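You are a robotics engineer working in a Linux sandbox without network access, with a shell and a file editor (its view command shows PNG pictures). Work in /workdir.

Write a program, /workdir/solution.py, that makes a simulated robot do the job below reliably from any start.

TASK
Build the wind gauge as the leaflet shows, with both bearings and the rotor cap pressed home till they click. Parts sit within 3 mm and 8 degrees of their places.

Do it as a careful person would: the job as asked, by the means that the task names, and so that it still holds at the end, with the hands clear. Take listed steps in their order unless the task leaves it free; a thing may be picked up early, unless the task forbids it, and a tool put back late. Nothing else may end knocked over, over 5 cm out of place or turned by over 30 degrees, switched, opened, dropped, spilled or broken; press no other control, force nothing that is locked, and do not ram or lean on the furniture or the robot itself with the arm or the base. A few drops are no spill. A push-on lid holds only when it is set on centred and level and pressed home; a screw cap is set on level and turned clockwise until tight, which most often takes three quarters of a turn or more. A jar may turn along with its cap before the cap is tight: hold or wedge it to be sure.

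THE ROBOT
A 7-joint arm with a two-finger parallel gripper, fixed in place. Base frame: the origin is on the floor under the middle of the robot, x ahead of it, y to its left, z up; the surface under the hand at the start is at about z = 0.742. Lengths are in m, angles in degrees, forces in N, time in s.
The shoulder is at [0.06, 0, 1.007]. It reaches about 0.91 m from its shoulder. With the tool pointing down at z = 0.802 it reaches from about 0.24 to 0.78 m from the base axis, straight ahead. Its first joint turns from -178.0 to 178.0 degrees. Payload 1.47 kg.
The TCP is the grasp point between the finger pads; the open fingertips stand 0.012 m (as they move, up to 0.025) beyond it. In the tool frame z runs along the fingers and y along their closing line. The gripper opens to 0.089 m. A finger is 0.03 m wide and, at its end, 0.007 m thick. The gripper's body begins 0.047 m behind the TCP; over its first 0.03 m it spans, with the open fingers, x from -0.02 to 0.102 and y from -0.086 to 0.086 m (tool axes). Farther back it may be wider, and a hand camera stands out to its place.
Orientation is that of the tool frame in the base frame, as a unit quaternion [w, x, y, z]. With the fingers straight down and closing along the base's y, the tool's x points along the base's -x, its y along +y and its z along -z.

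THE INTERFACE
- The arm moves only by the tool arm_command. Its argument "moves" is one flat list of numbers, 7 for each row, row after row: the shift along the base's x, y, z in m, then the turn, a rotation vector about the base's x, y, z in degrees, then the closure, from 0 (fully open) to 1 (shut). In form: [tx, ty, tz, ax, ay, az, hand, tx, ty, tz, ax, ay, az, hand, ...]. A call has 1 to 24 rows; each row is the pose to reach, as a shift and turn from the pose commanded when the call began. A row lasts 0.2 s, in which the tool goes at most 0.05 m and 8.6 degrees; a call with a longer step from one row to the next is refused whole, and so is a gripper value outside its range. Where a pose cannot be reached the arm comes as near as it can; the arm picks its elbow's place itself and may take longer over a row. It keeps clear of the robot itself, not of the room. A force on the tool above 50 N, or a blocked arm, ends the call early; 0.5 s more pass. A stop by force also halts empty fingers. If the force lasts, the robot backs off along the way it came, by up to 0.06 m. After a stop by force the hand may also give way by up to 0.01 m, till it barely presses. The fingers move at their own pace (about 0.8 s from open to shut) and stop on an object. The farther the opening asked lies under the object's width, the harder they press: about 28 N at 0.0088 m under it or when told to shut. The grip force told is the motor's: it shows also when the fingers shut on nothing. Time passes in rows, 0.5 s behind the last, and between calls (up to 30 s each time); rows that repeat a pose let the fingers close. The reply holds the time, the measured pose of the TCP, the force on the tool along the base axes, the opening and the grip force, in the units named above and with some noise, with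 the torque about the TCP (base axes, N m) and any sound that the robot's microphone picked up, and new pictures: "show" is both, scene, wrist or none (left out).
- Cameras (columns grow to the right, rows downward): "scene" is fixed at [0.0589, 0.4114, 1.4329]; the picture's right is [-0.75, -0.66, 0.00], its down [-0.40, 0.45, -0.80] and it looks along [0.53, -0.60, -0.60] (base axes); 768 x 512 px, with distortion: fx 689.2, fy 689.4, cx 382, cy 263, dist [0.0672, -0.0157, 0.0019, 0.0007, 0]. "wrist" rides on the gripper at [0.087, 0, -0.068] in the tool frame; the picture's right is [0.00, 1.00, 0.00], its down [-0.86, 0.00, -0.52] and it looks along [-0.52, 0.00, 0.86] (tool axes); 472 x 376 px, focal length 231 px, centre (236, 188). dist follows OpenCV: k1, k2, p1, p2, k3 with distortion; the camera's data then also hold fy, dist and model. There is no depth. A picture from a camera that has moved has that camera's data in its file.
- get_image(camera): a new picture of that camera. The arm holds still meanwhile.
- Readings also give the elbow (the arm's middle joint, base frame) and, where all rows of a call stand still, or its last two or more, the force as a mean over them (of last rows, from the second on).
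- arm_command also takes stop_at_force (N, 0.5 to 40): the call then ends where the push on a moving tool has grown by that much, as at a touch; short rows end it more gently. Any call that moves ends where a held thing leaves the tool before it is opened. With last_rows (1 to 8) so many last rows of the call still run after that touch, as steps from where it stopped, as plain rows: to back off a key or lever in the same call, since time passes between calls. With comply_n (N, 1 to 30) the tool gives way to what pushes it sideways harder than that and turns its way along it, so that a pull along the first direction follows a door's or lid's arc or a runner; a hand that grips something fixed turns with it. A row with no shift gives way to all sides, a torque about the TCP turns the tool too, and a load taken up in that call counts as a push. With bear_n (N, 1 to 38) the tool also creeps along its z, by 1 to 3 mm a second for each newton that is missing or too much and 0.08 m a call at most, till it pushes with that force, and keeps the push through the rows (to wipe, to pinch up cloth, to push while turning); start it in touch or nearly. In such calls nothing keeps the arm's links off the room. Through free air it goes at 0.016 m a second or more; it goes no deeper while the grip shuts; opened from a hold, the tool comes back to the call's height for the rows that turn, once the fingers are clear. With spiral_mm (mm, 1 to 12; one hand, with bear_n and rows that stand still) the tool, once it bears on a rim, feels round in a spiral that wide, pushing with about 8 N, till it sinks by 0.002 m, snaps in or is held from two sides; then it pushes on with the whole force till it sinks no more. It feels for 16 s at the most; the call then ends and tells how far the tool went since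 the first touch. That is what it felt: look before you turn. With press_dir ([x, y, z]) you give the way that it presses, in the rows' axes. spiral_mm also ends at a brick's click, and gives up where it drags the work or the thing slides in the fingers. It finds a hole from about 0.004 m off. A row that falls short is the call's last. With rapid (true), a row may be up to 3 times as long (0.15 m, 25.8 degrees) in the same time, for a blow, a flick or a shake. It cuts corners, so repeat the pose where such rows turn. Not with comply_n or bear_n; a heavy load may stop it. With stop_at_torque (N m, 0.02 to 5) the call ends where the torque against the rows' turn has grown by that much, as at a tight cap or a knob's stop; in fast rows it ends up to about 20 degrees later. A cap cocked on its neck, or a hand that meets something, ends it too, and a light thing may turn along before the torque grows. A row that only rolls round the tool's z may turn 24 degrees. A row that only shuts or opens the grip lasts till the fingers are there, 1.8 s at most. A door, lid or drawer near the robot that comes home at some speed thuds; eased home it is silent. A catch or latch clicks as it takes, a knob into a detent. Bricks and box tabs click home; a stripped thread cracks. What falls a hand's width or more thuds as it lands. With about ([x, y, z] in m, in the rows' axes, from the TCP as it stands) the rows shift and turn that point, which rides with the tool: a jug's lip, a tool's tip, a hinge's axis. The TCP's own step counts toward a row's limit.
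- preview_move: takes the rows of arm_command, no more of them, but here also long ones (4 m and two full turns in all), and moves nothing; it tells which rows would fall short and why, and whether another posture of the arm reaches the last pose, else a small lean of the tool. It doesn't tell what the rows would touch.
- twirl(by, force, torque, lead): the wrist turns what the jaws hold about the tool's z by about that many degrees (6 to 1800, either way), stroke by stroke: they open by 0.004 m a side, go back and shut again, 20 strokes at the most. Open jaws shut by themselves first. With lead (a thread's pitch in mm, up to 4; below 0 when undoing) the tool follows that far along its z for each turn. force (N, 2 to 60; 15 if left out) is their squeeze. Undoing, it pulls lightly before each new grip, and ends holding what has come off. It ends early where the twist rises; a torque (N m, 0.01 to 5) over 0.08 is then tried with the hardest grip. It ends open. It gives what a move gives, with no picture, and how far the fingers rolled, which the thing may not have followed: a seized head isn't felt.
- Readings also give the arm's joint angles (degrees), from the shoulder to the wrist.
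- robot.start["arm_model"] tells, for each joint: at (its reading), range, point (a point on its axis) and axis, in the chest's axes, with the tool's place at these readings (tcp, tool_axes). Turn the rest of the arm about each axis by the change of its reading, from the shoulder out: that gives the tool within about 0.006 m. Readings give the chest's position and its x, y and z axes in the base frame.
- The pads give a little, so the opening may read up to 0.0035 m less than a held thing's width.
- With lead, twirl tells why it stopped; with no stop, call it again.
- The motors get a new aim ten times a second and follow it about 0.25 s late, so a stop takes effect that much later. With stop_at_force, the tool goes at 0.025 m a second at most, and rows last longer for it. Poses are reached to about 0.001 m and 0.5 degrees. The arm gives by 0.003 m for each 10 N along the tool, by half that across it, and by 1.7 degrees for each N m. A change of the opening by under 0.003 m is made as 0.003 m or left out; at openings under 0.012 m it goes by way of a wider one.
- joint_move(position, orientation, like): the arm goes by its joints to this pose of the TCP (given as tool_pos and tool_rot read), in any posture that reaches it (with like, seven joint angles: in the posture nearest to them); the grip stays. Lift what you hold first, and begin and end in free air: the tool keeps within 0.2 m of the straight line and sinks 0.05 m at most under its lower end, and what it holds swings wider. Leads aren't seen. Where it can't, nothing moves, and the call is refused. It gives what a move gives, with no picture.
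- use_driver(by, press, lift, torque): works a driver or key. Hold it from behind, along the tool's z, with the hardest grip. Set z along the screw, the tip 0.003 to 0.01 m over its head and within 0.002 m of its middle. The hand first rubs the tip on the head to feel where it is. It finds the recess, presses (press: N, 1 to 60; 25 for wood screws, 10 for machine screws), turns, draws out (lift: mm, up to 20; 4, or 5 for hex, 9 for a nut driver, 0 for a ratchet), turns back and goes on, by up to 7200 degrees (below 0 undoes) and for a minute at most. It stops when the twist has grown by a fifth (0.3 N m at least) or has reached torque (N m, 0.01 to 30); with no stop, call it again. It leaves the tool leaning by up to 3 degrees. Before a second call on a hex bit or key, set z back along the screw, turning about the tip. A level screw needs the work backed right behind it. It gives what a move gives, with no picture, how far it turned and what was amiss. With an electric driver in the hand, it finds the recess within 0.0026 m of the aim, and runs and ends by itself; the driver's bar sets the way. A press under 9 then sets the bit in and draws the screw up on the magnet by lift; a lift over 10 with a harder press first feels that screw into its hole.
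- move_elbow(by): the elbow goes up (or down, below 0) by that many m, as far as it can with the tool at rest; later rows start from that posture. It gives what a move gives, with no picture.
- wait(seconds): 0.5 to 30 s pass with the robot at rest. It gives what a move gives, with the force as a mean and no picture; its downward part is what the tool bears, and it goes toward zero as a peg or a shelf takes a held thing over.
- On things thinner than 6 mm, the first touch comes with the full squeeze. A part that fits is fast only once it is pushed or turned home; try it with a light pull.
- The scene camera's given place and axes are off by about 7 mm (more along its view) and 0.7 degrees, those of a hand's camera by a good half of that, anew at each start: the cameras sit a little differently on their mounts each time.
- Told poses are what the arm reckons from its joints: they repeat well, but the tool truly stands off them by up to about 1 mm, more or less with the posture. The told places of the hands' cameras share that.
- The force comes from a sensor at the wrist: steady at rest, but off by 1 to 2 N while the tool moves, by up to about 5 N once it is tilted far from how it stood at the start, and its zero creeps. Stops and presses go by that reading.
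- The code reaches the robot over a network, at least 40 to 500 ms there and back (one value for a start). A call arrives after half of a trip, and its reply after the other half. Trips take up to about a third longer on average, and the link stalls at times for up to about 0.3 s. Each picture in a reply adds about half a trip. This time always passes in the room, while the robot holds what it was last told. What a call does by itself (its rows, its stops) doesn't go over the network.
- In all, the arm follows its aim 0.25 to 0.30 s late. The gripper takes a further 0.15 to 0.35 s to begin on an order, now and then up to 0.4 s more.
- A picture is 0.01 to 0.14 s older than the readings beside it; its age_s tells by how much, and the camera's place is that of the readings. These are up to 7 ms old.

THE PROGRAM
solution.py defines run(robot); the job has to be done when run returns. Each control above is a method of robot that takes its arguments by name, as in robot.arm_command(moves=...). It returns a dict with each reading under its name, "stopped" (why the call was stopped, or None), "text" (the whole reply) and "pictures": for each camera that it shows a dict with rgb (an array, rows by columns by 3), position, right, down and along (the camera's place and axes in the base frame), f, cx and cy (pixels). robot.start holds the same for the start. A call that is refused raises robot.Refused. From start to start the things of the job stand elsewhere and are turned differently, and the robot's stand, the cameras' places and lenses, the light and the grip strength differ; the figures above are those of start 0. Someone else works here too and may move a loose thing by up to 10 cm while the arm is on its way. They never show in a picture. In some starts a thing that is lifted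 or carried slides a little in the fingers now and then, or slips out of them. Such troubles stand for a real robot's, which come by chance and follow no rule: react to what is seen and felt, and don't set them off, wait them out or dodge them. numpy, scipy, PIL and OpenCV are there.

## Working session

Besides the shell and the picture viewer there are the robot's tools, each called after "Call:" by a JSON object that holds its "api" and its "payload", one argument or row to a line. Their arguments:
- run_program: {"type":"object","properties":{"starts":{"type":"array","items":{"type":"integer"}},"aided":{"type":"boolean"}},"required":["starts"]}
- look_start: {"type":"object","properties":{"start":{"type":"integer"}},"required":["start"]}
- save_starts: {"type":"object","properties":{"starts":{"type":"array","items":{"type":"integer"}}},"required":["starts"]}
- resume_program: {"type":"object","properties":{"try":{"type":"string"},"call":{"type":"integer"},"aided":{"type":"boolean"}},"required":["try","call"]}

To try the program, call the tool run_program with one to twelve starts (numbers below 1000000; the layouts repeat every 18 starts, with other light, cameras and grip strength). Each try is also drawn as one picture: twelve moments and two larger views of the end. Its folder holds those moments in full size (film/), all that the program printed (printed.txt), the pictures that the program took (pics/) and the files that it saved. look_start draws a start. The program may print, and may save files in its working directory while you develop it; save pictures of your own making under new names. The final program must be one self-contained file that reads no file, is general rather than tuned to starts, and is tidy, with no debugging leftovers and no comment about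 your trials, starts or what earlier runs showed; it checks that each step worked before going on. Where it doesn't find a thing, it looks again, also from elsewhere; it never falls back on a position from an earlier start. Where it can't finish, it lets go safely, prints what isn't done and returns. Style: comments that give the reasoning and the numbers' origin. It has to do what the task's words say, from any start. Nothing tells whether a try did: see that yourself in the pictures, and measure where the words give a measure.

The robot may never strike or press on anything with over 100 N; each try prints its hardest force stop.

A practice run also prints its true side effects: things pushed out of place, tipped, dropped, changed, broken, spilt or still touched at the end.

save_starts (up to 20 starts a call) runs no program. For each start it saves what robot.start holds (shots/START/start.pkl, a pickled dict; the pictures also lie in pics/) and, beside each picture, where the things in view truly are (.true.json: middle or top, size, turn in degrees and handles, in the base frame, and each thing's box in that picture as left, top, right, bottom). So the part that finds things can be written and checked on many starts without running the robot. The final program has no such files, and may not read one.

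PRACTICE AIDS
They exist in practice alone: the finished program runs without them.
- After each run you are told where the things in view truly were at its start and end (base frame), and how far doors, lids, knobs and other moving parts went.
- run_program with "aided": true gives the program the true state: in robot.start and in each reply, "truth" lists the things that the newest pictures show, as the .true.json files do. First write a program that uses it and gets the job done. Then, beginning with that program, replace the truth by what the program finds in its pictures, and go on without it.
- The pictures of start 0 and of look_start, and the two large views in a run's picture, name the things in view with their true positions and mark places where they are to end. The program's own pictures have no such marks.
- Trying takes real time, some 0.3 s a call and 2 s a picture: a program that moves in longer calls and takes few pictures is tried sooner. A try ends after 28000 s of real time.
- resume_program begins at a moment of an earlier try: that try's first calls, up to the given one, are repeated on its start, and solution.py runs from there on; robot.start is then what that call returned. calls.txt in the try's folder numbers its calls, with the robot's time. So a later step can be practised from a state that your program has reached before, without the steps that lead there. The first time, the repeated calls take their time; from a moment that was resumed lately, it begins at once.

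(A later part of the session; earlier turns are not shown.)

```bash
cd /workdir && cat src/a_geom.py src/b_shapes.py src/c_vision.py
```

```text
from contextlib import suppress
from itertools import product

import cv2
import numpy as np
from scipy.ndimage import map_coordinates
from scipy.spatial import ConvexHull, cKDTree
from scipy.spatial.transform import Rotation

MM = 0.001
UP = np.array([0.0, 0.0, 1.0])
SHOULDER = np.array([0.06, 0.0, 1.007])


# ---------------------------------------------------------------- poses (4 x 4 matrices)

def shift(x=0.0, y=0.0, z=0.0):
    T = np.eye(4)
    T[:3, 3] = x, y, z
    return T


def turn(x=0.0, y=0.0, z=0.0):
    """A rotation vector in degrees as a pose."""
    T = np.eye(4)
    T[:3, :3] = Rotation.from_rotvec([x, y, z], degrees=True).as_matrix()
    return T


def inv(T):
    return np.linalg.inv(T)


def apply(T, points):
    return np.asarray(points) @ T[:3, :3].T + T[:3, 3]


def rotvec(R):
    return Rotation.from_matrix(R[:3, :3]).as_rotvec(degrees=True)


def yaw_of(T):
    return np.degrees(np.arctan2(T[1, 0] - T[0, 1], T[0, 0] + T[1, 1]))


def tilt_of(T):
    return np.degrees(np.arccos(np.clip(T[2, 2], -1, 1)))


def upright(position, yaw):
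    return shift(*position) @ turn(z=yaw)


def wrap(angle, period=360.0):
    return (angle + period / 2) % period - period / 2


def unit(v):
    v = np.asarray(v, float)
    return v / np.maximum(np.linalg.norm(v, axis=-1, keepdims=True), 1e-12)


# ---------------------------------------------------------------- edge models

class Shape:
    """A thing's edges as points with tangents, and convex solids that hide edges.

    It is built from sizes in mm and answers in m.
    """

    def __init__(self, spacing=1.5):
        self.spacing = spacing
        self.points, self.tangents = np.zeros((0, 3)), np.zeros((0, 3))
        self.solids, self.cones, self.domes = [], [], []

    def _steps(self, length):
        n = max(2, int(round(length / self.spacing)))
        return (np.arange(n)[:, None] + 0.5) / n

    def _add(self, points, tangents):
        self.points = np.vstack([self.points, points * MM])
        self.tangents = np.vstack([self.tangents, np.broadcast_to(tangents, points.shape)])

    @staticmethod
    def _spokes(axis, fractions):
        u = unit(np.cross(axis, [0.3, 0.5, 0.1]))
        return np.cos(2 * np.pi * fractions) * u + np.sin(2 * np.pi * fractions) * np.cross(axis, u)

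    def solid(self, corners):
        corners = np.asarray(corners, float) * MM
        planes = np.unique(np.round(ConvexHull(corners).equations, 6), axis=0)
        self.solids.append((planes, corners))
        return self

    def line(self, a, b):
        a, b = np.array(a, float), np.array(b, float)
        self._add(a + (b - a) * self._steps(np.linalg.norm(b - a)), unit(b - a))
        return self

    def loop(self, corners):
        for a, b in zip(corners, np.roll(corners, 1, axis=0)):
            self.line(a, b)
        return self

    def circle(self, centre, radius, axis=UP):
        spokes = self._spokes(axis, self._steps(2 * np.pi * radius))
        self._add(centre + radius * spokes, np.cross(axis, spokes))
        return self

    def prism(self, corners, depth):
        corners = np.array(corners, float)
        for corner in corners:
            self.line(corner, corner + depth)
        return self.loop(corners).loop(corners + depth).solid(np.vstack([corners, corners + depth]))

    def box(self, x0, x1, half_width, z0, z1):
        return self.prism(rectangle(x0, x1, half_width, z0), [0, 0, z1 - z0])

    def cone(self, a, b, radius_a, radius_b):
        a, b = np.array(a, float), np.array(b, float)
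        spokes = self._spokes(unit(b - a), np.arange(24)[:, None] / 24)
        self.cones.append((a, b, radius_a, radius_b))
        return self.solid(np.vstack([a + radius_a * spokes, b + radius_b * spokes]))

    def cylinder(self, radius, z0, z1, x=0.0):
        self.circle([x, 0, z0], radius).circle([x, 0, z1], radius)
        return self.cone([x, 0, z0], [x, 0, z1], radius, radius)

    def dome(self, centre, radius, axis):
        centre, axis = np.array(centre, float), np.array(axis, float)
        spokes = self._spokes(axis, np.arange(16)[:, None] / 16)
        rings = [np.cos(a) * spokes + np.sin(a) * axis for a in np.radians([0, 22, 45, 67, 85])]
        self.domes.append((centre, radius, axis))
        return self.circle(centre, radius, axis).solid(centre + radius * np.vstack(rings))

    def edges(self, eye):
        """The sharp edges, and the outlines of the round surfaces as seen from eye."""
        seen = Shape(self.spacing)
        seen.points, seen.tangents = self.points, self.tangents
        for a, b, radius_a, radius_b in self.cones:
            axis, ray = unit(b - a), eye / MM - a
            across = ray - axis * (ray @ axis)
            radius_at_eye = radius_a + (radius_b - radius_a) * (ray @ axis) / np.linalg.norm(b - a)
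            cos = radius_at_eye / max(np.linalg.norm(across), 1e-9)
            if abs(cos) < 0.8:
                for side in (-1, 1):
                    spoke = cos * unit(across) + side * np.sqrt(1 - cos ** 2) * np.cross(axis, unit(across))
                    seen.line(a + radius_a * spoke, b + radius_b * spoke)
        for centre, radius, axis in self.domes:
            ray = eye / MM - centre
            cos = min(radius / np.linalg.norm(ray), 1.0)
            spokes = self._spokes(unit(ray), self._steps(2 * np.pi * radius))
            normals = cos * unit(ray) + np.sqrt(1 - cos ** 2) * spokes
            on_dome = normals @ axis > 0
            seen._add(centre + radius * normals[on_dome], np.cross(unit(ray), spokes[on_dome]))
        return seen.points, seen.tangents

    def hides(self, points, eye, margin):
        """Which points lie behind one of the solids, these being grown by margin."""
        hidden = np.zeros(len(points), bool)
        for planes, _ in self.solids:
            outside = points @ planes[:, :3].T + planes[:, 3] - margin
            rate = (eye - points) @ planes[:, :3].T
            rate[np.abs(rate) < 1e-12] = 1e-12
            cut = -outside / rate
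            enter = np.where(rate < 0, cut, 0).max(axis=1, initial=0)
            leave = np.where(rate > 0, cut, 1).min(axis=1, initial=1)
            hidden |= enter < leave
        return hidden

    def corners(self):
        return np.vstack([corners for _, corners in self.solids])

    def distance(self, points):
        """About how far the nearest of the points is from the solids; below zero inside."""
        return min((points @ planes[:, :3].T + planes[:, 3]).max(axis=1).min() for planes, _ in self.solids)


def rectangle(x0, x1, half_width, z):
    return np.array([[x0, -half_width, z], [x1, -half_width, z], [x1, half_width, z], [x0, half_width, z]], float)


# The kit's parts. All sizes are in mm, measured by fitting these models to close pictures.
# Each part's x runs along the gauge's arm, from its SPEED end to its DIRECTION end.

def stand_shape():
    """Origin on the table, under the middle of the arm."""
    shape = Shape(3.0).box(-75, 75, 55, 0, 13).box(-129, 129, 11.2, 46, 62).cone([0, 0, 13], [0, 0, 46], 11, 11)
    shape.spacing = 1.5
    for x in (-110, 110):
        shape.cylinder(20, 62, 92, x).circle([x, 0, 92], 15.2)
    return shape


def bearing_shape():
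    """Origin in the middle of the lower face."""
    shape = Shape().cylinder(15, 0, 14)
    for radius in (12.4, 7.8, 4.9):
        shape.circle([0, 0, 0], radius).circle([0, 0, 14], radius)
    return shape


def hub_shape():
    """Origin in the middle of the face with the three sockets."""
    shape = Shape().cylinder(23.9, -15.9, 0).cylinder(4.7, -43.5, -16)
    shape.circle([0, 0, 0], 6.9).cone([0, 0, 0], [0, 0, 9.3], 6.9, 6.9).circle([0, 0, 9.8], 6.4)
    shape.cone([0, 0, 10], [0, 0, 17.6], 3.9, 3.9).circle([0, 0, 18.1], 3.4)
    for angle in (0, 120, 240):
        shape.loop(apply(turn(z=angle), rectangle(8.55, 18.4, 4.9, 0)))
    return shape


def scoop_shape():
    """Origin where the peg meets the bar."""
    shape = Shape(1.0).box(-4.9, 35, 5.8, 0.4, 9.6).box(-4.7, 4.7, 4.7, -11.6, 0)
    return shape.dome([55.8, 0, 4.9], 20.8, [0, 1, 0])


def cap_shape():
    """Origin in the middle of the lower face."""
    shape = Shape().circle([0, 0, 0], 14.9).cone([0, 0, 0], [0, 0, 12.5], 15, 15)
    return shape.circle([0, 0, 14.5], 13.6).circle([0, 0, 0], 4.1).solid([*rectangle(-5, 5, 5, 12), (0, 0, 16)])


def vane_shape():
    """Origin where the shaft meets the boss."""
    shape = Shape().cylinder(11.8, 0, 19.4).cylinder(4.7, -27.5, 0)
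    shape.box(-49.8, 41.8, 5.9, 6, 17.8).box(41.8, 82.8, 5.9, 5.5, 18.1)
    shape.cone([-50, 0, 12], [-61, 0, 12], 7.3, 7.3).cone([-63, 0, 12], [-78, 0, 12], 7.0, 0.5)
    shape.spacing = 1.0
    return shape.loop(rectangle(46.05, 78.55, 1.85, 18.1))


def fin_shape():
    """Origin where the middle of the tab meets the blade."""
    blade = [[-20.1, -1.5, 0], [23.8, -1.5, 0], [40.2, -1.5, 55.3], [12.9, -1.5, 55.3]]
    return Shape(1.0).prism(blade, [0, 3, 0]).box(-15.7, 15.7, 1.5, -9.5, 0)


# ---------------------------------------------------------------- measuring in pictures

def finger_tip(width):
    """How far the fingertips stand beyond the TCP: 12 mm when open, 25 mm at most, on 55 mm links."""
    return np.sqrt(0.055 ** 2 - (width / 2 - 0.009) ** 2) - 0.030


def hand_shape(width):
    """The fingers, their links and the palm in the tool frame, as things that hide edges."""
    shape, half, tip = Shape(), width / 2 / MM, finger_tip(width) / MM
    for side in (-1, 1):
        pad = [(half, tip), (half + 7, tip), (half, tip - 50), (half + 18, tip - 45)]
        link = [(half + 2, tip - 45), (half + 26, tip - 42), (half + 36, tip - 62), (50, -90), (8, -90)]
        for outline, reach in ((pad, 16), (link, 20)):
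            shape.solid([(x, side * y, z) for y, z in outline for x in (-reach, reach)])
    return shape.solid([(x, y, z) for x in (-38, 38) for y in (-60, 60) for z in (-51, -100)])


def wrist_shape():
    """The palm, the wrist, the camera on its stalk and the block opposite it, in the tool frame."""
    shape = Shape().cone([0, 0, -105], [0, 0, -300], 40, 50).cone([30, 0, -125], [92, 0, -85], 8, 8)
    shape.solid(np.vstack([rectangle(-20, 20, 45, -47), rectangle(-30, 30, 48, -110)]))
    return shape.box(75, 116, 16, -104, -59).box(-56, -30, 22, -130, -88)


class View:
    """A picture of the hand camera, with the told poses of camera and tool."""

    def __init__(self, reply):
        picture = reply['pictures']['wrist']
        self.rgb = picture['rgb'].astype(np.float32)
        self.f = picture['f']
        self.centre = np.array([picture['cx'], picture['cy']]) - 0.5  # pixel middles are whole numbers here
        self.camera = shift(*picture['position'])
        axes = np.array([picture['right'], picture['down'], picture['along']]).T
        self.camera[:3, :3] = Rotation.from_matrix(axes).as_matrix()
        self.tool = reply['tool']
        self.hand = hand_shape(reply['width'])
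        # The weakest brightness slope that counts as an edge, from the picture's own grain.
        smooth = cv2.blur(self.rgb, (1, 3))
        self.faint = max(1.5, 2.2 * np.median(np.linalg.norm(smooth[:, 2:] - smooth[:, :-2], axis=2)) / 2)

    def pixels(self, points):
        return self.centre + self.f * points[..., :2] / np.maximum(points[..., 2:], 1e-3)

    def inside(self, pixels, border):
        size = np.array(self.rgb.shape[1::-1])
        return np.all((pixels > border) & (pixels < size - 1 - border), axis=-1)

    def colours(self, pixels):
        rows_columns = np.moveaxis(pixels[..., ::-1], -1, 0)
        return np.stack([map_coordinates(self.rgb[..., c], rows_columns, order=1, mode='nearest')
                         for c in range(3)], axis=-1)

    def edge_offsets(self, pixels, normals, reach):
        """How far along each normal the likeliest edge lies (pixels), and how clear it is (0 to 1)."""
        steps = np.arange(-reach - 1.5, reach + 1.75, 0.5)
        along = normals[:, ::-1] * [1, -1]
        line = pixels[:, None] + steps[:, None] * normals[:, None]
        profile = sum(self.colours(line + k * along[:, None]) for k in (-1, 0, 1)) / 3
        slope = np.linalg.norm(profile[:, 4:] - profile[:, :-4], axis=2) / 2
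        before, here, after = slope[:, :-2], slope[:, 1:-1], slope[:, 2:]
        steps = steps[3:-3]
        clear = np.clip(1 - self.faint / np.maximum(here, 1e-6), 0, 1) * (here >= before) * (here > after)
        best = np.argmax(clear * np.sqrt(here) * np.exp(-(steps / reach) ** 2), axis=1)
        pick = np.arange(len(pixels)), best
        bend = np.minimum(before[pick] - 2 * here[pick] + after[pick], -1e-6)
        return steps[best] + np.clip(0.25 * (before[pick] - after[pick]) / bend, -0.5, 0.5), clear[pick]


class Body:
    """A shape at a pose: in the base frame, or in the tool frame while it is held."""

    def __init__(self, shape, pose, held=False):
        self.shape, self.pose, self.held = shape, pose, held

    def pose_in(self, view):
        return view.tool @ self.pose if self.held else self.pose

    def pivot(self):
        """The frame in which it may shift and turn: its own, or while held the tool's at the pads' ends."""
        return inv(self.pose) @ shift(z=0.019) if self.held else np.eye(4)

    def middle(self):
        return apply(self.pose, (self.shape.points.min(axis=0) + self.shape.points.max(axis=0)) / 2)


def visible_edges(body, view, mount, others=()):
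    """The body's edge points that the view can see: their index, place, pixel and normal in the picture."""
    camera, pose = view.camera @ mount, body.pose_in(view)
    eye = apply(inv(pose), camera[:3, 3])
    points, tangents = body.shape.edges(eye)
    to_camera = inv(camera) @ pose
    ahead = apply(to_camera, points)
    pixels = view.pixels(ahead)
    step = view.pixels(apply(to_camera, points + 0.1 * MM * tangents)) - pixels
    end_on = np.linalg.norm(step, axis=1) < 0.3 * 0.1 * MM * view.f / np.maximum(ahead[:, 2], 1e-3)
    keep = (ahead[:, 2] > 0.03) & view.inside(pixels, 3) & ~end_on
    keep[keep] = ~body.shape.hides(points[keep], eye, -0.15 * MM)
    covers = [(view.hand, view.tool, 1.5 * MM)]
    covers += [(other.shape, other.pose_in(view), -0.15 * MM) for other in others if other is not body]
    for shape, place, margin in covers:
        local = inv(place) @ pose
        keep[keep] = ~shape.hides(apply(local, points[keep]), apply(local, eye), margin)
    return np.flatnonzero(keep), points[keep], pixels[keep], unit(step[keep])[:, ::-1] * [1, -1]


def fit(free, views, mount, scene=(), reaches=(5, 4, 3, 2, 2, 1.5), mount_doubt=None):
    """Move the bodies until their edges lie on those in the views; returns the camera's mount.

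    free holds pairs of a body and the doubt about its present pose: mm along and degrees about the
    axes of its pivot. With mount_doubt the camera's place on the hand is fitted too.
    """
    bodies = [body for body, _ in free]
    doubts = [doubt for _, doubt in free] + [mount_doubt or (0,) * 6]
    scale = np.tile([MM] * 3 + [np.pi / 180] * 3, len(doubts))
    prior = 1 / (np.maximum(np.concatenate(doubts), 1e-4) * scale) ** 2
    moved = np.zeros(len(prior))
    for reach in reaches:
        normal, pull = np.diag(prior), -prior * moved
        for view in views:
            for k, body in enumerate(bodies):
                _, points, pixels, normals = visible_edges(body, view, mount, [*bodies, *scene])
                if len(points) < 8:
                    continue
                offsets, weights = view.edge_offsets(pixels, normals, reach)
                weights /= (1 + (offsets / max(0.5, reach / 2.5)) ** 2) ** 2
                points = apply(inv(body.pivot()), points)
                to_camera = inv(view.camera @ mount) @ body.pose_in(view) @ body.pivot()
                ahead = apply(to_camera, points)
                by_camera = np.c_[normals, -(normals * ahead[:, :2]).sum(axis=1) / ahead[:, 2]]
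                by_camera *= view.f / ahead[:, 2:]
                by_body = by_camera @ to_camera[:3, :3]
                J = np.zeros((len(points), len(prior)))
                J[:, 6 * k:6 * k + 6] = np.c_[by_body, np.cross(points, by_body)]
                J[:, -6:] = -np.c_[by_camera, np.cross(ahead, by_camera)]
                normal += J.T @ (J * weights[:, None])
                pull += J.T @ (weights * offsets)
        step = np.linalg.solve(normal, pull)
        moved += step
        steps = [shift(*s[:3]) @ turn(*np.degrees(s[3:])) for s in step.reshape(-1, 6)]
        for body, change in zip(bodies, steps):
            body.pose = body.pose @ body.pivot() @ change @ inv(body.pivot())
        mount = mount @ steps[-1]
    return mount


def support(body, views, mount, scene=()):
    """The share of the body's visible edges that the views really show within a pixel."""
    found = []
    for view in views:
        _, _, pixels, normals = visible_edges(body, view, mount, scene)
        if len(pixels):
            offsets, clear = view.edge_offsets(pixels, normals, 2.5)
            found.extend((np.abs(offsets) < 0.8) * np.minimum(2 * clear, 1))
    return float(np.mean(found)) if len(found) >= 20 else 0.0




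def fit_best(body, starts, doubt, views, mount, scene):
    """Fit from several poses, since a fit finds only nearby edges. A mm from its present pose costs 0.01 support."""
    trials = [Body(body.shape, pose, body.held) for pose in starts]
    scores = []
    for trial in trials:
        fit([(trial, doubt)], views, mount, scene, reaches=(3, 3, 2, 2, 1.5, 1.5))
        scores.append(support(trial, views, mount, scene) - 0.01 * np.linalg.norm(trial.middle() - body.middle()) / MM)
    best = trials[np.argmax(scores)]  # DBG
    print('   best', ((best.middle() - body.middle()) * 1000).round(1), rotvec(best.pose @ inv(body.pose)).round(1), round(max(scores), 2), end='')  # DBG
    body.pose = trials[np.argmax(scores)].pose
```

```bash
cd /workdir && cat src/d_find.py src/e_arm.py src/x_dbg.py spin1.py drop2.py; cat trk.py | head -80
```

```text
# ---------------------------------------------------------------- finding things

DIRECTIONS = 8  # edge directions told apart while searching


def edge_pixels(view):
    """Where the picture has edges, and the direction of the slope there (radians)."""
    smooth = cv2.GaussianBlur(view.rgb, (0, 0), 0.7)
    dx, dy = cv2.Sobel(smooth, cv2.CV_32F, 1, 0), cv2.Sobel(smooth, cv2.CV_32F, 0, 1)
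    channel = np.argmax(dx ** 2 + dy ** 2, axis=2)[..., None]
    dx, dy = (np.take_along_axis(d, channel, 2)[..., 0] for d in (dx, dy))
    weakest = 8 * view.faint  # Sobel gives eight times the slope
    edges = cv2.Canny(dx.astype(np.int16), dy.astype(np.int16), weakest, 2 * weakest, L2gradient=True)
    return edges > 0, np.arctan2(dy, dx)


def edge_nearness(view, blur):
    """For each direction, a map of how near an edge of that direction is, less what clutter gives anyway."""
    edges, slope = edge_pixels(view)
    maps = []
    for k in range(DIRECTIONS):
        alike = np.abs(wrap(slope - k * np.pi / DIRECTIONS, np.pi)) < np.pi / DIRECTIONS
        distance = cv2.distanceTransform((~(edges & alike)).astype(np.uint8), cv2.DIST_L2, 3)
        near = np.exp(-0.5 * (np.minimum(distance, 20) / blur) ** 2)
        maps.append(np.pad((near - 0.7 * cv2.blur(near, (31, 31)))[1:-1, 1:-1], 1))
    return np.array(maps)


# Tones: maps that are above zero wherever a thing of that colour could be, and higher where it is likelier.
# Light, colour cast and table differ too much for more than such loose bounds.

def black(view):
    smooth = cv2.blur(view.rgb, (2, 2)) + 5
    grey = smooth.max(axis=2)
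    around = cv2.morphologyEx(grey, cv2.MORPH_CLOSE, np.ones((55, 55), np.uint8))
    return np.log(0.8 * cv2.blur(around, (41, 41)) / grey) - np.ptp(smooth, axis=2) / 100


def orange(view):
    r, g, b = np.moveaxis(view.rgb + 10, -1, 0)
    return np.minimum(np.log(r / g) - 0.12, np.log(r / b) - 0.3)


def pale(view):
    return (view.rgb.min(axis=2) - 20) / (view.rgb.max(axis=2) + 1) - 0.35


def steel(view):
    """Steel mirrors whatever is around it."""
    return np.ones(view.rgb.shape[:2])


def in_sight(points, camera, scene):
    """Which points none of the scene's bodies hides from the camera."""
    seen = np.ones(len(points), bool)
    for body in scene:
        seen &= ~body.shape.hides(apply(inv(body.pose), points), apply(inv(body.pose), camera[:3, 3]), -0.5 * MM)
    return seen


def silhouette(shape, pose, view, mount):
    picture = np.zeros(view.rgb.shape[:2], np.uint8)
    for _, corners in shape.solids:
        ahead = apply(inv(view.camera @ mount) @ pose, corners)
        if ahead[:, 2].min() > 0.01:
            cv2.fillConvexPoly(picture, cv2.convexHull(np.rint(view.pixels(ahead)).astype(np.int32)), 1)
    return picture


def contrast(kind, body, views, mount, scene):
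    """From 0 to 1, how far a black or orange thing's tone stands out from what lies around it."""
    ranks = []
    for view in views:
        tone, own = kind.tone(view), silhouette(body.shape, body.pose, view, mount)
        free = cv2.dilate(silhouette(view.hand, view.tool, view, mount), np.ones((7, 7))) == 0
        rim = np.sort(tone[free & (cv2.dilate(own, np.ones((11, 11))) > cv2.dilate(own, np.ones((5, 5))))])
        if len(rim) > 20 and in_sight([body.middle()], view.camera, scene).all():
            ranks.extend(np.searchsorted(rim, tone[free & (own > 0)] - 0.1) / len(rim))
    return float(np.clip((np.mean(ranks) - 0.2) / 0.6, 0, 1)) if ranks else 0.5


def seal_contrast(body, views, mount):
    """From 0 to 1, how much redder a bearing's seal is than the steel rings on both sides of it."""
    spokes = np.array([turn(z=angle)[:3, 0] for angle in range(0, 360, 15)])
    excess = [0.0]
    for view in views:
        to_camera = inv(view.camera @ mount) @ body.pose
        face = 0.014 * UP * (inv(to_camera)[2, 3] > 0)
        rings = np.array([view.pixels(apply(to_camera, face + radius * MM * spokes)) for radius in (10.1, 6.3, 13.7)])
        if view.inside(rings, 1).all():
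            r, g, _ = np.moveaxis(view.colours(rings) + 10, -1, 0)
            seal, inner, outer = np.log(r / g)
            excess.append(np.median(seal - np.maximum(inner, outer)))
    return float(np.clip(0.3 + max(excess) / 0.06, 0, 1))


def likeness(kind, body, views, mount, scene=()):
    """From 0 to 1, how well the views bear out that such a thing lies there, by edges and colour."""
    score = support(body, views, mount, scene)
    if kind.tone is steel:
        return score * seal_contrast(body, views, mount)
    return score if kind.tone is pale else score * contrast(kind, body, views, mount, scene)


def search(kind, rests, view, mount, wanted, stride=2, count=8):
    """The likeliest poses of a thing that lies as in one of rests, but turned and at any of the wanted places."""
    camera, nearness, mask = view.camera @ mount, edge_nearness(view, 0.8 * stride), kind.tone(view) > 0
    eye, last, anchor = camera[:3, 3], np.array(mask.shape[::-1]) - 1, kind.spots[0]
    pixels = np.argwhere((mask > silhouette(view.hand, view.tool, view, mount))[::stride, ::stride])[:, ::-1] * stride
    rays = np.c_[(pixels - view.centre) / view.f, np.ones(len(pixels))] @ camera[:3, :3].T
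    tiles = (pixels // (32 * stride)) @ [1, 100]  # within a tile of the picture, the same edges are in sight
    radius = np.linalg.norm(kind.shape.points - anchor, axis=1).max()

    def lookup(points, pose, group):
        ahead = apply(inv(camera), group)[:, None] + (points - anchor) @ pose[:3, :3].T @ camera[:3, :3]
        return np.moveaxis(np.clip(np.rint(view.pixels(ahead)), 0, last).astype(int), -1, 0)

    def best_in(group, pose):
        columns, rows = lookup(kind.spots, pose, group)
        group = group[mask[rows, columns].mean(axis=1) > 0.7]
        if len(group) == 0:
            return 0, pose
        body = Body(kind.shape, shift(*group[len(group) // 2] - apply(pose, anchor)) @ pose)
        _, points, _, normals = visible_edges(body, view, mount)
        if len(points) < 30:
            return 0, pose
        directions = np.rint(np.arctan2(*normals.T[::-1]) * DIRECTIONS / np.pi).astype(int) % DIRECTIONS
        for number in (24, 120):  # a few points sort out most places
            some = np.linspace(0, len(points) - 1, number).astype(int)
            columns, rows = lookup(points[some], pose, group)
            scores = nearness[directions[some], rows, columns].mean(axis=1)
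            group = group[np.argsort(-scores)[:60]]
        return scores.max(), shift(*group[0] - apply(pose, anchor)) @ pose

    found = []
    for rest in rests:
        places = eye + rays * (apply(rest, anchor)[2] - eye[2]) / np.minimum(rays[:, 2:], -0.01)
        keep = wanted(places)
        period = kind.period if abs(rest[2, 2]) > 0.99 else 360
        yaws = np.arange(0, max(period, 1), np.degrees(7 * MM / radius))  # no edge is missed by more than 3.5 mm
        for tile in np.unique(tiles[keep]):
            group = places[keep & (tiles == tile)]
            found += [best_in(group, turn(z=yaw) @ rest) for yaw in yaws]
    best = []
    for score, pose in sorted(found, key=lambda pair: -pair[0]):
        if score < 0.25 or len(best) == count:
            break
        near = [other for other in best if np.linalg.norm(apply(pose, anchor) - apply(other, anchor)) < 0.02]
        if len(near) < 4:  # a few variants of each find, for the fit to choose from
            best.append(pose)
    return best


def locate(kind, rests, views, mount, wanted, scene=(), doubt=(3, 3, 0.5, 0.5, 0.5, 6)):
    """All things of that kind that the views may show, as pairs of likeness and body, the best first."""
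    found = []
    for view in views:
        for pose in search(kind, rests, view, mount, wanted, count=28):
            body = Body(kind.shape, pose)
            fit([(body, kind.without_spin(doubt))], views, mount, scene)
            found.append((likeness(kind, body, views, mount, scene), body))
    best = []
    for score, body in sorted(found, key=lambda pair: -pair[0]):
        if all(np.linalg.norm(body.middle() - other.middle()) > 0.025 for _, other in best):
            best.append((score, body))
    return best




def clutter(part, views, mount):
    """A measure of what lies where the fingers would go: the share of edges there, for fingers along a frame's y."""
    footprint = np.array([(x, y, 0) for x in range(-18, 19, 2) for y in range(-60, 61, 2) if abs(y) > 22]) * MM
    weights = np.where(np.abs(footprint[:, 1]) < 0.034, 3, 1)  # the fingertips go lowest
    maps = []
    for view in views:
        edges = cv2.blur(edge_pixels(view)[0].astype(np.float32), (3, 3))
        edges[cv2.dilate(silhouette(part.shape, part.pose, view, mount), np.ones((7, 7))) > 0] = 0
        maps.append(edges)

    def share(frame, width=0.030):
        points = footprint + np.sign(footprint) * [0, width / 2 - 0.015, 0]
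        pixels = [view.pixels(apply(inv(view.camera @ mount) @ frame, points)) for view in views]
        return np.mean([np.average(map_coordinates(edges, at.T[::-1], order=1), weights=weights)
                        for edges, at in zip(maps, pixels)])
    return share
# ---------------------------------------------------------------- moving the arm

FULL_WIDTH = 0.0888


class Trouble(Exception):
    """A step did not go as planned."""


class Hopeless(Exception):
    """Trying the step again would not help."""


def tool_pose(position, side, lean=0.0):
    """Fingers down with the camera toward the azimuth side; lean swings the fingertips that way."""
    return shift(*position) @ turn(z=side) @ turn(y=-lean) @ turn(x=180)


def bearing_of(position):
    return np.degrees(np.arctan2(position[1] - SHOULDER[1], position[0] - SHOULDER[0]))


def stretch(tool):
    """The distance from shoulder to wrist that a tool pose needs; the arm model allows 0.648 m.

    The wrist lies 0.247 m behind the TCP and 0.076 m off the tool's axis, on whichever side is nearest.
    """
    axis = tool[:3, 2]
    reach = tool[:3, 3] - 0.247 * axis - SHOULDER
    return np.hypot(reach @ axis, np.linalg.norm(reach - axis * (reach @ axis)) - 0.076)


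def split_pose(tool):
    """Position, lean (a rotation vector) and roll, for moves that never cross the last joint's stop.

    That stop is met with the camera turned toward the shoulder, so the roll is counted from the far side.
    """
    axis = np.cross(-UP, tool[:3, 2])
    lean = unit(axis) * np.degrees(np.arctan2(np.linalg.norm(axis), -tool[2, 2]))
    outward = bearing_of(tool[:3, 3])
    side = outward + wrap(yaw_of(turn(*-lean) @ tool @ turn(x=180)) - outward)
    return np.r_[tool[:3, 3], lean[:2], side]


def join_pose(values):
    return shift(*values[:3]) @ turn(*values[3:5]) @ turn(z=values[5]) @ turn(x=180)


class Arm:
    """Moves to absolute poses, and keeps track of the commanded pose that the rows count from."""

    def __init__(self, robot):
        self.robot = robot
        self.sounds = []
        self.holding = None    # the opening at which a part was gripped
        self.last_held = None  # where the hand was when it last had a part
        self.closure = 1 - min(robot.start['width'] / FULL_WIDTH, 1.0)
        self._read(robot.start)
        self.aim = self.tool.copy()
        self.lens = inv(self.tool) @ View(self.reply).camera

    def _read(self, reply):
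        w, x, y, z = reply['tool_rot']
        self.tool = shift(*reply['tool_pos'])
        self.tool[:3, :3] = Rotation.from_quat([x, y, z, w]).as_matrix()
        self.width, self.squeeze = reply['width'], reply['grip_force']
        self.force = np.array(reply.get('mean force', reply['ft_force']))
        self.reply = dict(reply, tool=self.tool)
        if reply.get('heard'):
            self.sounds.append(str(reply['heard']))

    def _call(self, control, **arguments):
        try:
            self._read(control(**arguments))
        except self.robot.Refused as refusal:
            raise Trouble(f'a move was refused ({refusal})') from refusal

    def send(self, poses, **options):
        """Run one row for each pose; True if a force or a lost part ended the call early."""
        rows = [[*(pose - self.aim)[:3, 3], *rotvec(pose @ inv(self.aim)), self.closure] for pose in poses]
        self._call(self.robot.arm_command, moves=[float(x) for row in rows for x in row], **options)
        stopped = bool(self.reply['stopped'])
        short = 'out of reach' in self.reply['text']
        self.aim = self.tool.copy() if stopped or short else poses[-1].copy()
        if self.holding is not None:
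            self.last_held = apply(self.tool, [0, 0, 0.02])
            if self.width < self.holding - min(3 * MM, self.holding / 2):
                self.holding = None
                raise Trouble('the part slipped out of the fingers')
        if short and not stopped and np.linalg.norm((poses[-1] - self.tool)[:3, 3]) > 3 * MM:
            raise Trouble('a pose is out of reach')
        return stopped

    def move(self, goal, step=0.04, swing=8.0, **options):
        """Go straight to the goal in rows of at most step m and swing degrees; True if stopped on the way."""
        a, b = split_pose(self.aim), split_pose(goal)
        rows = int(max(np.linalg.norm((b - a)[:3]) / step, 1.05 * np.linalg.norm((b - a)[3:]) / swing)) + 1
        while True:
            poses = [join_pose(a + (b - a) * k / rows) for k in range(rows + 1)]
            if all(np.linalg.norm(rotvec(p @ inv(q))) < 8.5 for p, q in zip(poses, poses[1:])):
                break
            rows += 1
        return any(self.send(poses[k:k + 24], **options) for k in range(1, rows + 1, 24))

    def travel(self, goal, **options):
        """A move through what should be free air."""
        if self.move(goal, **options):
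            raise Trouble('a move was stopped: ' + self.reply['stopped'])

    def rest(self, rows=2, **options):
        self.send([self.aim] * rows, **options)

    def nudge(self, by):
        """A small shift that ends at rest, so that the force reading is a steady mean."""
        return self.send([shift(*by) @ self.aim] * 3)

    def trim(self, goal, tolerance=0.25 * MM, tries=5):
        """Bring the measured pose sideways onto the goal; the joints move in steps worth up to 0.8 mm."""
        for _ in range(tries):
            miss = (goal - self.tool)[:3, 3] * [1, 1, 0]
            if np.linalg.norm(miss) < tolerance:
                return
            self.send([shift(*0.7 * miss) @ self.aim])

    def grip(self, width):
        self.holding = None
        self.closure = float(np.clip(1 - width / FULL_WIDTH, 0, 1))
        self.rest(3)

    def look(self):
        self.rest(1, show='wrist')
        return View(self.reply)

    def twisted(self):
        """Whether the elbow has drifted far to one side or the forearm has rolled over; both lead to joint stops."""
        angles = self.reply['joint angles']
        return abs(angles[2]) > 38 or abs(angles[4]) > 100

    def swing_to(self, goal):
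        """Go by the joints to the goal, with the elbow up and the last joint in the middle of its range."""
        x, y, z, w = Rotation.from_matrix(goal[:3, :3]).as_quat()
        like = [float(bearing_of(goal[:3, 3])), 0, 0, 100, 0, 70, 0]
        self._call(self.robot.joint_move, position=goal[:3, 3].tolist(), orientation=[w, x, y, z], like=like)
        self.aim = self.tool.copy()




import pickle
np.set_printoptions(suppress=True,linewidth=200,legacy='1.25')
def show(T): return f'{np.round(T[:3,3]*1000,1)}{np.round(rotvec(T),1)}'
MID=dict(bearing=[0,0,.007],hub=[0,0,-.0125],scoop=[.036,.0075,.005],cap=[0,0,.008],vane=[.0025,0,-.0036],fin=[.01,0,.023],arm=[0,0,.046])
def things(a,name): return [t for t in a.reply.get('truth',[]) if t['name'].endswith(name)]
def truth(a,name,pose):
    c=apply(pose,MID[name]); ts=things(a,name)
    if ts:
        t=min(ts,key=lambda t:np.linalg.norm(c-t['centre'])); print('  T tilt',t['tilt'],'err',((c-t['centre'])*1000).round(1),round(wrap(yaw_of(pose)-t['yaw'],dict(hub=120,cap=.01,bearing=.01).get(name,360)),1))
    else: print()
def inhand(b,kind,part,view,tag):
    LOG[-1].update(kind=kind.name,held=part.pose.copy(),what=tag)
    truth(b.arm,kind.name,b.arm.tool@part.pose)
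def dump(b):
    h=b.arm.holding; b.arm.holding=None; b.arm.rest(5); b.arm.look(); b.arm.holding=h
    for t in b.arm.reply.get('truth',[]):
        if any(t['name'].endswith(n) for n in [*MID,'tray']): print('      D',t['name'],t['centre'],t.get('yaw'),t.get('tilt'))
LOG=[]; B=[]
_look=Arm.look
def look(self):
    import sys
    v=_look(self); f=sys._getframe(1); v.n=len(LOG); names=[]
    while f and len(names)<5: names.append(f.f_code.co_name); f=f.f_back
    LOG.append(dict(tag='<'.join(n for n in names if n[0]!='<'),width=self.width,tool=self.tool,clock=self.reply['clock'],truth=self.reply.get('truth'),q=self.reply['joint angles'],cam=v.camera[:3,3].copy(),built={k:x.pose.copy() for k,x in B[0].built.items()}))
    return v
Arm.look=look
_read=Arm._read
def read(self,r):
    _read(self,r)
    if r.get('heard') and r['heard']!='snap' or r['stopped'] or 'out of reach' in r['text']:
        print('  !!',r['clock'],r['tool_pos'],r['width'],r.get('heard'),r['stopped'],[l for l in r['text'].split('\n') if 'out of reach' in l])
Arm._read=read
_init=Builder.__init__
def init(self,robot): B.append(self); _init(self,robot)
Builder.__init__=init
_run=run
def run(robot):
    try: _run(robot)
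    except Exception:
        import traceback; print('CRASH',traceback.format_exc())
    print('DONE',B[0].arm.reply['clock'])
    pickle.dump((LOG,B[0].mount),open('log.pkl','wb'))
    print('.\n'*3+'-'*3000)

_tu=Builder.true_up
def tu(self,step,handle):
    arm=self.arm; arm.grip(0)
    P=self.built[step.name].pose
    a,b=([.056,.04,0],[.056,.0,0]) if step.name=='hub' else ([.07,-.035,.008],[.07,.0,.008])
    t=[tool_pose(apply(P,p)+.025*UP,bearing_of(P[:3,3])) for p in (a,b)]
    self.go_over(shift(z=.08)@t[0]); arm.travel(t[0],step=.01); arm.travel(t[1],step=.003); arm.travel(t[0],step=.01); arm.travel(shift(z=.08)@t[0]); arm.grip(FULL_WIDTH); arm.rest(20)
    return _tu(self,step,handle)
Builder.true_up=tu

_line=Builder.line_up; DROPPED=set()
def line(self,step):
    if step.kind.top and step.name not in DROPPED:
        DROPPED.add(step.name); arm=self.arm
        rng=np.random.default_rng(int(arm.reply['clock']*10))
        goal,axis=self.seated(step,self.held.pose)
        h=self.safe_height(); self.rise(h)
        a,c=split_pose(arm.aim),split_pose(within_reach(at_height(goal,h),MOST_STRETCH))
        p=join_pose(a+(c-a)*rng.uniform(0.0,1))
        arm.travel(within_reach(shift(z=.02)@p@turn(y=rng.choice([0,-12,-20]))))
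        arm.grip(0.05); arm.rest(5); arm.grip(0)
        raise Trouble('SIMULATED DROP')
    return _line(self,step)
Builder.line_up=line
del STEPS[7:]
del STEPS[3:6]
exec(open('dev.py').read()); exec(open('src/e_arm.py').read()); exec(open('src/f_job.py').read())
np.set_printoptions(suppress=True,linewidth=200,legacy='1.25')
MID=dict(bearing=[0,0,.007],hub=[0,0,-.0125],scoop=[.036,.0075,.005],cap=[0,0,.008],vane=[.0025,0,-.0036],fin=[.01,0,.023],arm=[0,0,.046])
K={k.name:k for k in (BEARING,HUB,SCOOP,CAP,VANE,FIN)}
def ref(kind,part,v,m):
    holder=Body(Shape().box(-25,25,25,-60,{'hub':-17}.get(kind.name,-1.5)),v.tool@part.pose)
    fit([(part,(1,1,0.1,0.5,0.5,1 if kind.period else 0))],[v],m,[holder] if kind.period else [],reaches=(3,2,2,1.5))
def track(kind,part,v,m):
    res=[]
    pitch=0.7 if kind in (SCOOP,FIN) else 2
    for dz in (0,2,4,6):
        for yaw in ((0,-6,6) if kind is HUB else (0,)):
            t=Body(part.shape,shift(z=dz*MM)@part.pose@turn(z=yaw),True)
            fit([(t,(0.1,0.5,2,0.5,pitch,4 if kind is HUB else 1 if kind.period else 0))],[v],m,reaches=(3,3,2,2,1.5,1.5))
            res.append((support(t,[v],m),t))
    sc=[round(s,2) for s,_ in res]
    part.pose=max(res,key=lambda r:r[0]-0.01*np.linalg.norm(r[1].middle()-part.middle())/MM)[1].pose
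    return sc
if __name__=='__main__':
  for d in sorted(glob.glob(f'runs/{sys.argv[1]}')):
    vs,m=loadrun(d); print(d)
    for v in vs:
        l=v.log
        if 'kind' not in l or (len(sys.argv)>2 and l['kind'] not in sys.argv[2:]): continue
        kind=K[l['kind']]
        if l['what']=='grip':
            part=Body(kind.shape,l['held'].copy(),True); ref(kind,part,v,m); p0=Body(kind.shape,part.pose.copy(),True); sc=[round(support(part,[v],m),2)]; cnt=0
            print(f'{v.n:4d}',l['kind'],((part.middle()-Body(kind.shape,l['held']).middle())*1000).round(1),end=' ')
        else: sc=track(kind,part,v,m); cnt+=1
        ts=[t for t in l['truth'] if t['name'].endswith(l['kind'])]
        c=apply(v.tool@part.pose,MID[kind.name]); t=min(ts,key=lambda t:np.linalg.norm(c-t['centre']))
        if cnt==0: print('err',((c-t['centre'])*1000).round(1),sc,end=' | ')
        if cnt==3: print(((part.middle()-p0.middle())*1000).round(1),rotvec(part.pose@inv(p0.pose)).round(1),max(sc),'err',((c-t['centre'])*1000).round(1),'tilt',t['tilt'],round(tilt_of(v.tool@part.pose),1),'yaw',round(wrap(yaw_of(v.tool@part.pose)-t['yaw'],kind.period or .01),1))
```

```bash
cd /workdir && cat dev.py; ls runs | tail -8; grep -n -A40 '== fin' runs/022_start212/printed.txt | cut -c1-400; cat summ.sh
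```

```text
import json,glob,os,pickle,sys
for _f in ('a_geom','b_shapes','c_vision','d_find'):
    if os.path.exists(f'/workdir/src/{_f}.py'): exec(open(f'/workdir/src/{_f}.py').read())
np.set_printoptions(precision=4,suppress=True,linewidth=170)
CAM_T=shift(0.0859,-0.0018,-0.0669); CAM_T[:3,:3]=np.array([[0,1,0],[-0.8557,0,-0.5175],[-0.5175,0,0.8557]]).T
def loadview(run,i,width=0.0888):
    p=json.load(open(f'{run}/pics/{i:03d}_wrist.json')); p['rgb']=cv2.imread(f'{run}/pics/{i:03d}_wrist.png')[...,::-1].copy()
    v=View({'pictures':{'wrist':p},'tool':None,'width':width}); v.tool=v.camera@inv(CAM_T); v.n=i
    return v
def overlay(view,bodies,mount,sc=3,crop=None,g=0.6,half=None):
    im=(255*(view.rgb[...,::-1]/255.)**g).astype(np.uint8)
    im=cv2.resize(im,None,fx=sc,fy=sc,interpolation=cv2.INTER_CUBIC)
    for b in bodies:
        _,_,px,_=visible_edges(b,view,mount,bodies)
        for p in (px+0.5)*sc-0.5: cv2.circle(im,(int(round(p[0])),int(round(p[1]))),1 if sc>=3 else 0,(0,255,0),-1)
    if crop is not None:
        c=view.pixels(apply(inv(view.camera@mount),crop))
        h=half or 60; c=np.clip(c,h,np.array([472,376])-h).astype(int)
        im=im[int((c[1]-h)*sc):int((c[1]-h)*sc)+int(2*h*sc),int((c[0]-h)*sc):int((c[0]-h)*sc)+int(2*h*sc)].copy()
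    cv2.putText(im,str(getattr(view,'n','')),(5,20),0,0.6,(0,255,255),2)
    return im
def sheet(ims,cols,f='v/a.png'):
    ims=list(ims)
    while len(ims)%cols: ims.append(ims[0]*0)
    cv2.imwrite(f,np.vstack([np.hstack(ims[i:i+cols]) for i in range(0,len(ims),cols)]))
def small(x): return shift(*x[:3])@turn(*np.degrees(x[3:]))
def show(T): return f'{np.round(T[:3,3]*1000,2)} {np.round(rotvec(T),2)}'
def loadrun(run):
    """Views of a try that saved log.pkl: list of View with .log, and the mount."""
    L,m=pickle.load(open(f'{run}/log.pkl','rb'))[:2]
    fs=sorted(glob.glob(f'{run}/pics/*_wrist.json'),key=lambda f:int(os.path.basename(f).split('_')[0]))[1:]
    vs=[]
    for l,f in zip(L,fs):
        n=int(os.path.basename(f).split('_')[0])
        p=json.load(open(f)); p['rgb']=cv2.imread(f[:-4]+'png')[...,::-1].copy()
        v=View({'pictures':{'wrist':p},'tool':l['tool'],'width':l['width']}); v.n=n; v.log=l
        assert np.linalg.norm(v.camera[:3,3]-l['cam'])<1e-3,(f,l['tag'])
        vs.append(v)
    return vs,m
def plain(v,sc=1,g=0.8,rot=True):
    im=(255*(v.rgb[...,::-1]/255.)**g).astype(np.uint8)
    if rot: im=im[::-1,::-1]
    im=cv2.resize(im,None,fx=sc,fy=sc,interpolation=cv2.INTER_CUBIC)
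    cv2.putText(im,str(v.n),(5,20),0,0.6,(0,255,255),2); return im
020_start221
020_start222
021_start221
021_start222
021_start223
021_start224
022_start212
022_start225
113:== fin 780.5
114-  places [0.71, 0.19, 0.19, 0.16]
115-  found [0.85, 0.23]  T tilt 0 err [-0.6 -0.3 -0.8] 0.3
116-  grasp 0 12 [0.636, 0.629] [0.024, 0.067]
117-  near 0.98  T tilt 0 err [-0.2 -0.4 -0.8] 0.3
118-  near 0.53  T tilt 0 err [-0.3 -0.4 -0.8] 0.5
119-  T tilt 0 err [-0.7 -0.4 -0.9] -0.5
120-   stand 0.74 1 [-1.5  0.5]   vane 0.69 1 [0.7 0.2]   best [-0.   0.1 -0. ] [ 0.   0.  -0.3] 0.61  T tilt 1 err [-0.2 -0.1 -0.4] 0.2
121-   stand 0.72 0 [-0.3  0. ]   vane 0.68 1 [ 0.1 -0.4]   best [-0.   0.1 -0. ] [ 0.   0.  -0.2] 0.56  T tilt 0 err [-0.1 -0.1 -0.8] -0.1
122-   stand 0.75 0 [-0.4  0.1]   vane 0.68 1 [-0.1  0. ]   best [-0.  0. -0.] [-0.   0.  -0.1] 0.57  T tilt 0 err [-0.4  0.  -1. ] 0.5
123-  in  . . . . . . . . . . [-0.6  0.  -1.8]F[ 0.1 -0.1  1.3] [-0.1 -0.2 -2. ]F[-0.6 -0.9  3.4]
124-   stand 0.6 2 [1.4 0.4]   vane 0.68 2 [-1.3 -0.2]   best [-0.3  0.9  0.3] [-0.6 -1.  -1.6] 0.77  result [-0.7  0.2  0.1][ 1.2 -0.4 -1.5] 0.8  T tilt 2 err [-0.6  0.8 -1.2] -0.6
125-   stand 0.58 2 [ 0.1 -0.7]   hub 0.66 1 [ 0.5 -0.3]  true up hub -4.7 [0.7, 0.17, 0.05, 0.16, 0.55]
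126-  grasp 24 0 [0.583, 0.6] [0.059, 0.057]
127-   stand 0.59 2 [0.2 0.2]   hub 0.64 1 [0.3 0.5]  true up hub -0.0 [0.71, 0.09, 0.06, 0.09, 0.41]
128-   best [ 0.4  0.3 -0. ] [0.5 1.1 1.4] 0.15  result [-0.6 -0.6  0.3][-2.7  1.6  2.3] 0.12  T tilt 2 err [27.5 -5.8 -3.4] 33.4
129-   stand 0.7 2 [-0.2 -0.2]   hub 0.66 1 [0.2 0.7]   best [ 0.2  0.8 -0.3] [ 0.4 -0.2  0.6] 0.17  result [-1.5 -0.7 -0.3][0.1 2.6 1.3] 0.12  T tilt 2 err [26.4 -4.5 -4.1] 32.4
130-   best [-0.2  0.3 -0.2] [ 0.1 -0.5 -0.1] 0.06  result [ 1.6 -0.2 -0.1][-1.7  0.7 -0.8] 0.01  T tilt 2 err [-17.8 -18.6   3.2] 29.3
131-   stand 0.45 2 [-0.1 -0.1]   hub 0.69 1 [-0.  -0.2]   best [ 0.1 -0.2 -0.3] [-0.1 -0.4  0.2] 0.05  result [-0.5 -0.1 -0. ][-0.3  0.6  0.1] 0.0  T tilt 2 err [-17.7 -22.9   1.7] 33.5
132-   best [-0.4  0.5 -0.5] [-0.3  0.5  0. ] 0.12  result [-0.9  0.7 -0.3][-0.8  2.5  0.6] 0.07  T tilt 2 err [-11.4  26.6  -3.5] 34.1
133-   stand 0.56 2 [ 0.2 -0.3]   hub 0.47 2 [-0.4  0.2]   best [-0.9 -0.7 -0.2] [-0.7 -0.1 -0.3] 0.12  result [-1.1  0.5 -0.1][-0.6  0.3 -2. ] 0.04  T tilt 2 err [-9.3 22.9 -2.1] 28.8
134-   best [-0.6  0.6  0.3] [-2.9 -2.7  0.1] 0.77  result [-0.2 -0.2  0.5][ 3.4 -3.1 -0. ] 0.8  T tilt 0 err [0.1 0.  0.2] -0.0
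135-   stand 0.58 2 [-0.1  1. ]   vane 0.33 2 [ 0.1 -0.1]  respin hub 6
136-  respin vane 22
137-   stand 0.63 2 [0.5 0.3]   vane 0.37 2 [0.5 0. ]  respin hub 40
138-  respin vane 0
139-   stand 0.61 2 [0.6 0.6]   vane 0.38 2 [0.3 0.2]  respin hub 6
140-  respin vane 0
141-   stand 0.6 2 [0.5 0.6]   vane 0.35 2 [0.3 0.2]  respin hub 356
142-  respin vane 0
143-Stopped: the vane could not be turned into line.
144-Not done: first scoop, second scoop, third scoop.
145-DONE 1065.5
146-.
147-.
148-.
149-------------------------------------------------------------------------------------------------------------------------------------------------------------------------------------------------------------------------------------------------------------------------------------------------------------------------------------------------------------------------------------------------------------
#!/bin/bash
# summ.sh NNN : short story of each try
for d in runs/$1_*; do echo -n "## ${d##*start}: "; awk '/^==/{h=$0; next} /^(DONE|TROUBLE|CRASH)|^[A-Za-z ]+: |^The |^Not|!!|FAILED/{ if(h){printf "%s | ",h; h=""}; s=$0; sub(/FAILED.*/,"FAILED",s); sub(/stopped in row/,"row",s); sub(/the force on the tool changed.*/,"force",s); gsub(/ +/," ",s); printf "%s | ",substr(s,1,170)} END{print ""}' $d/printed.txt; done
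```

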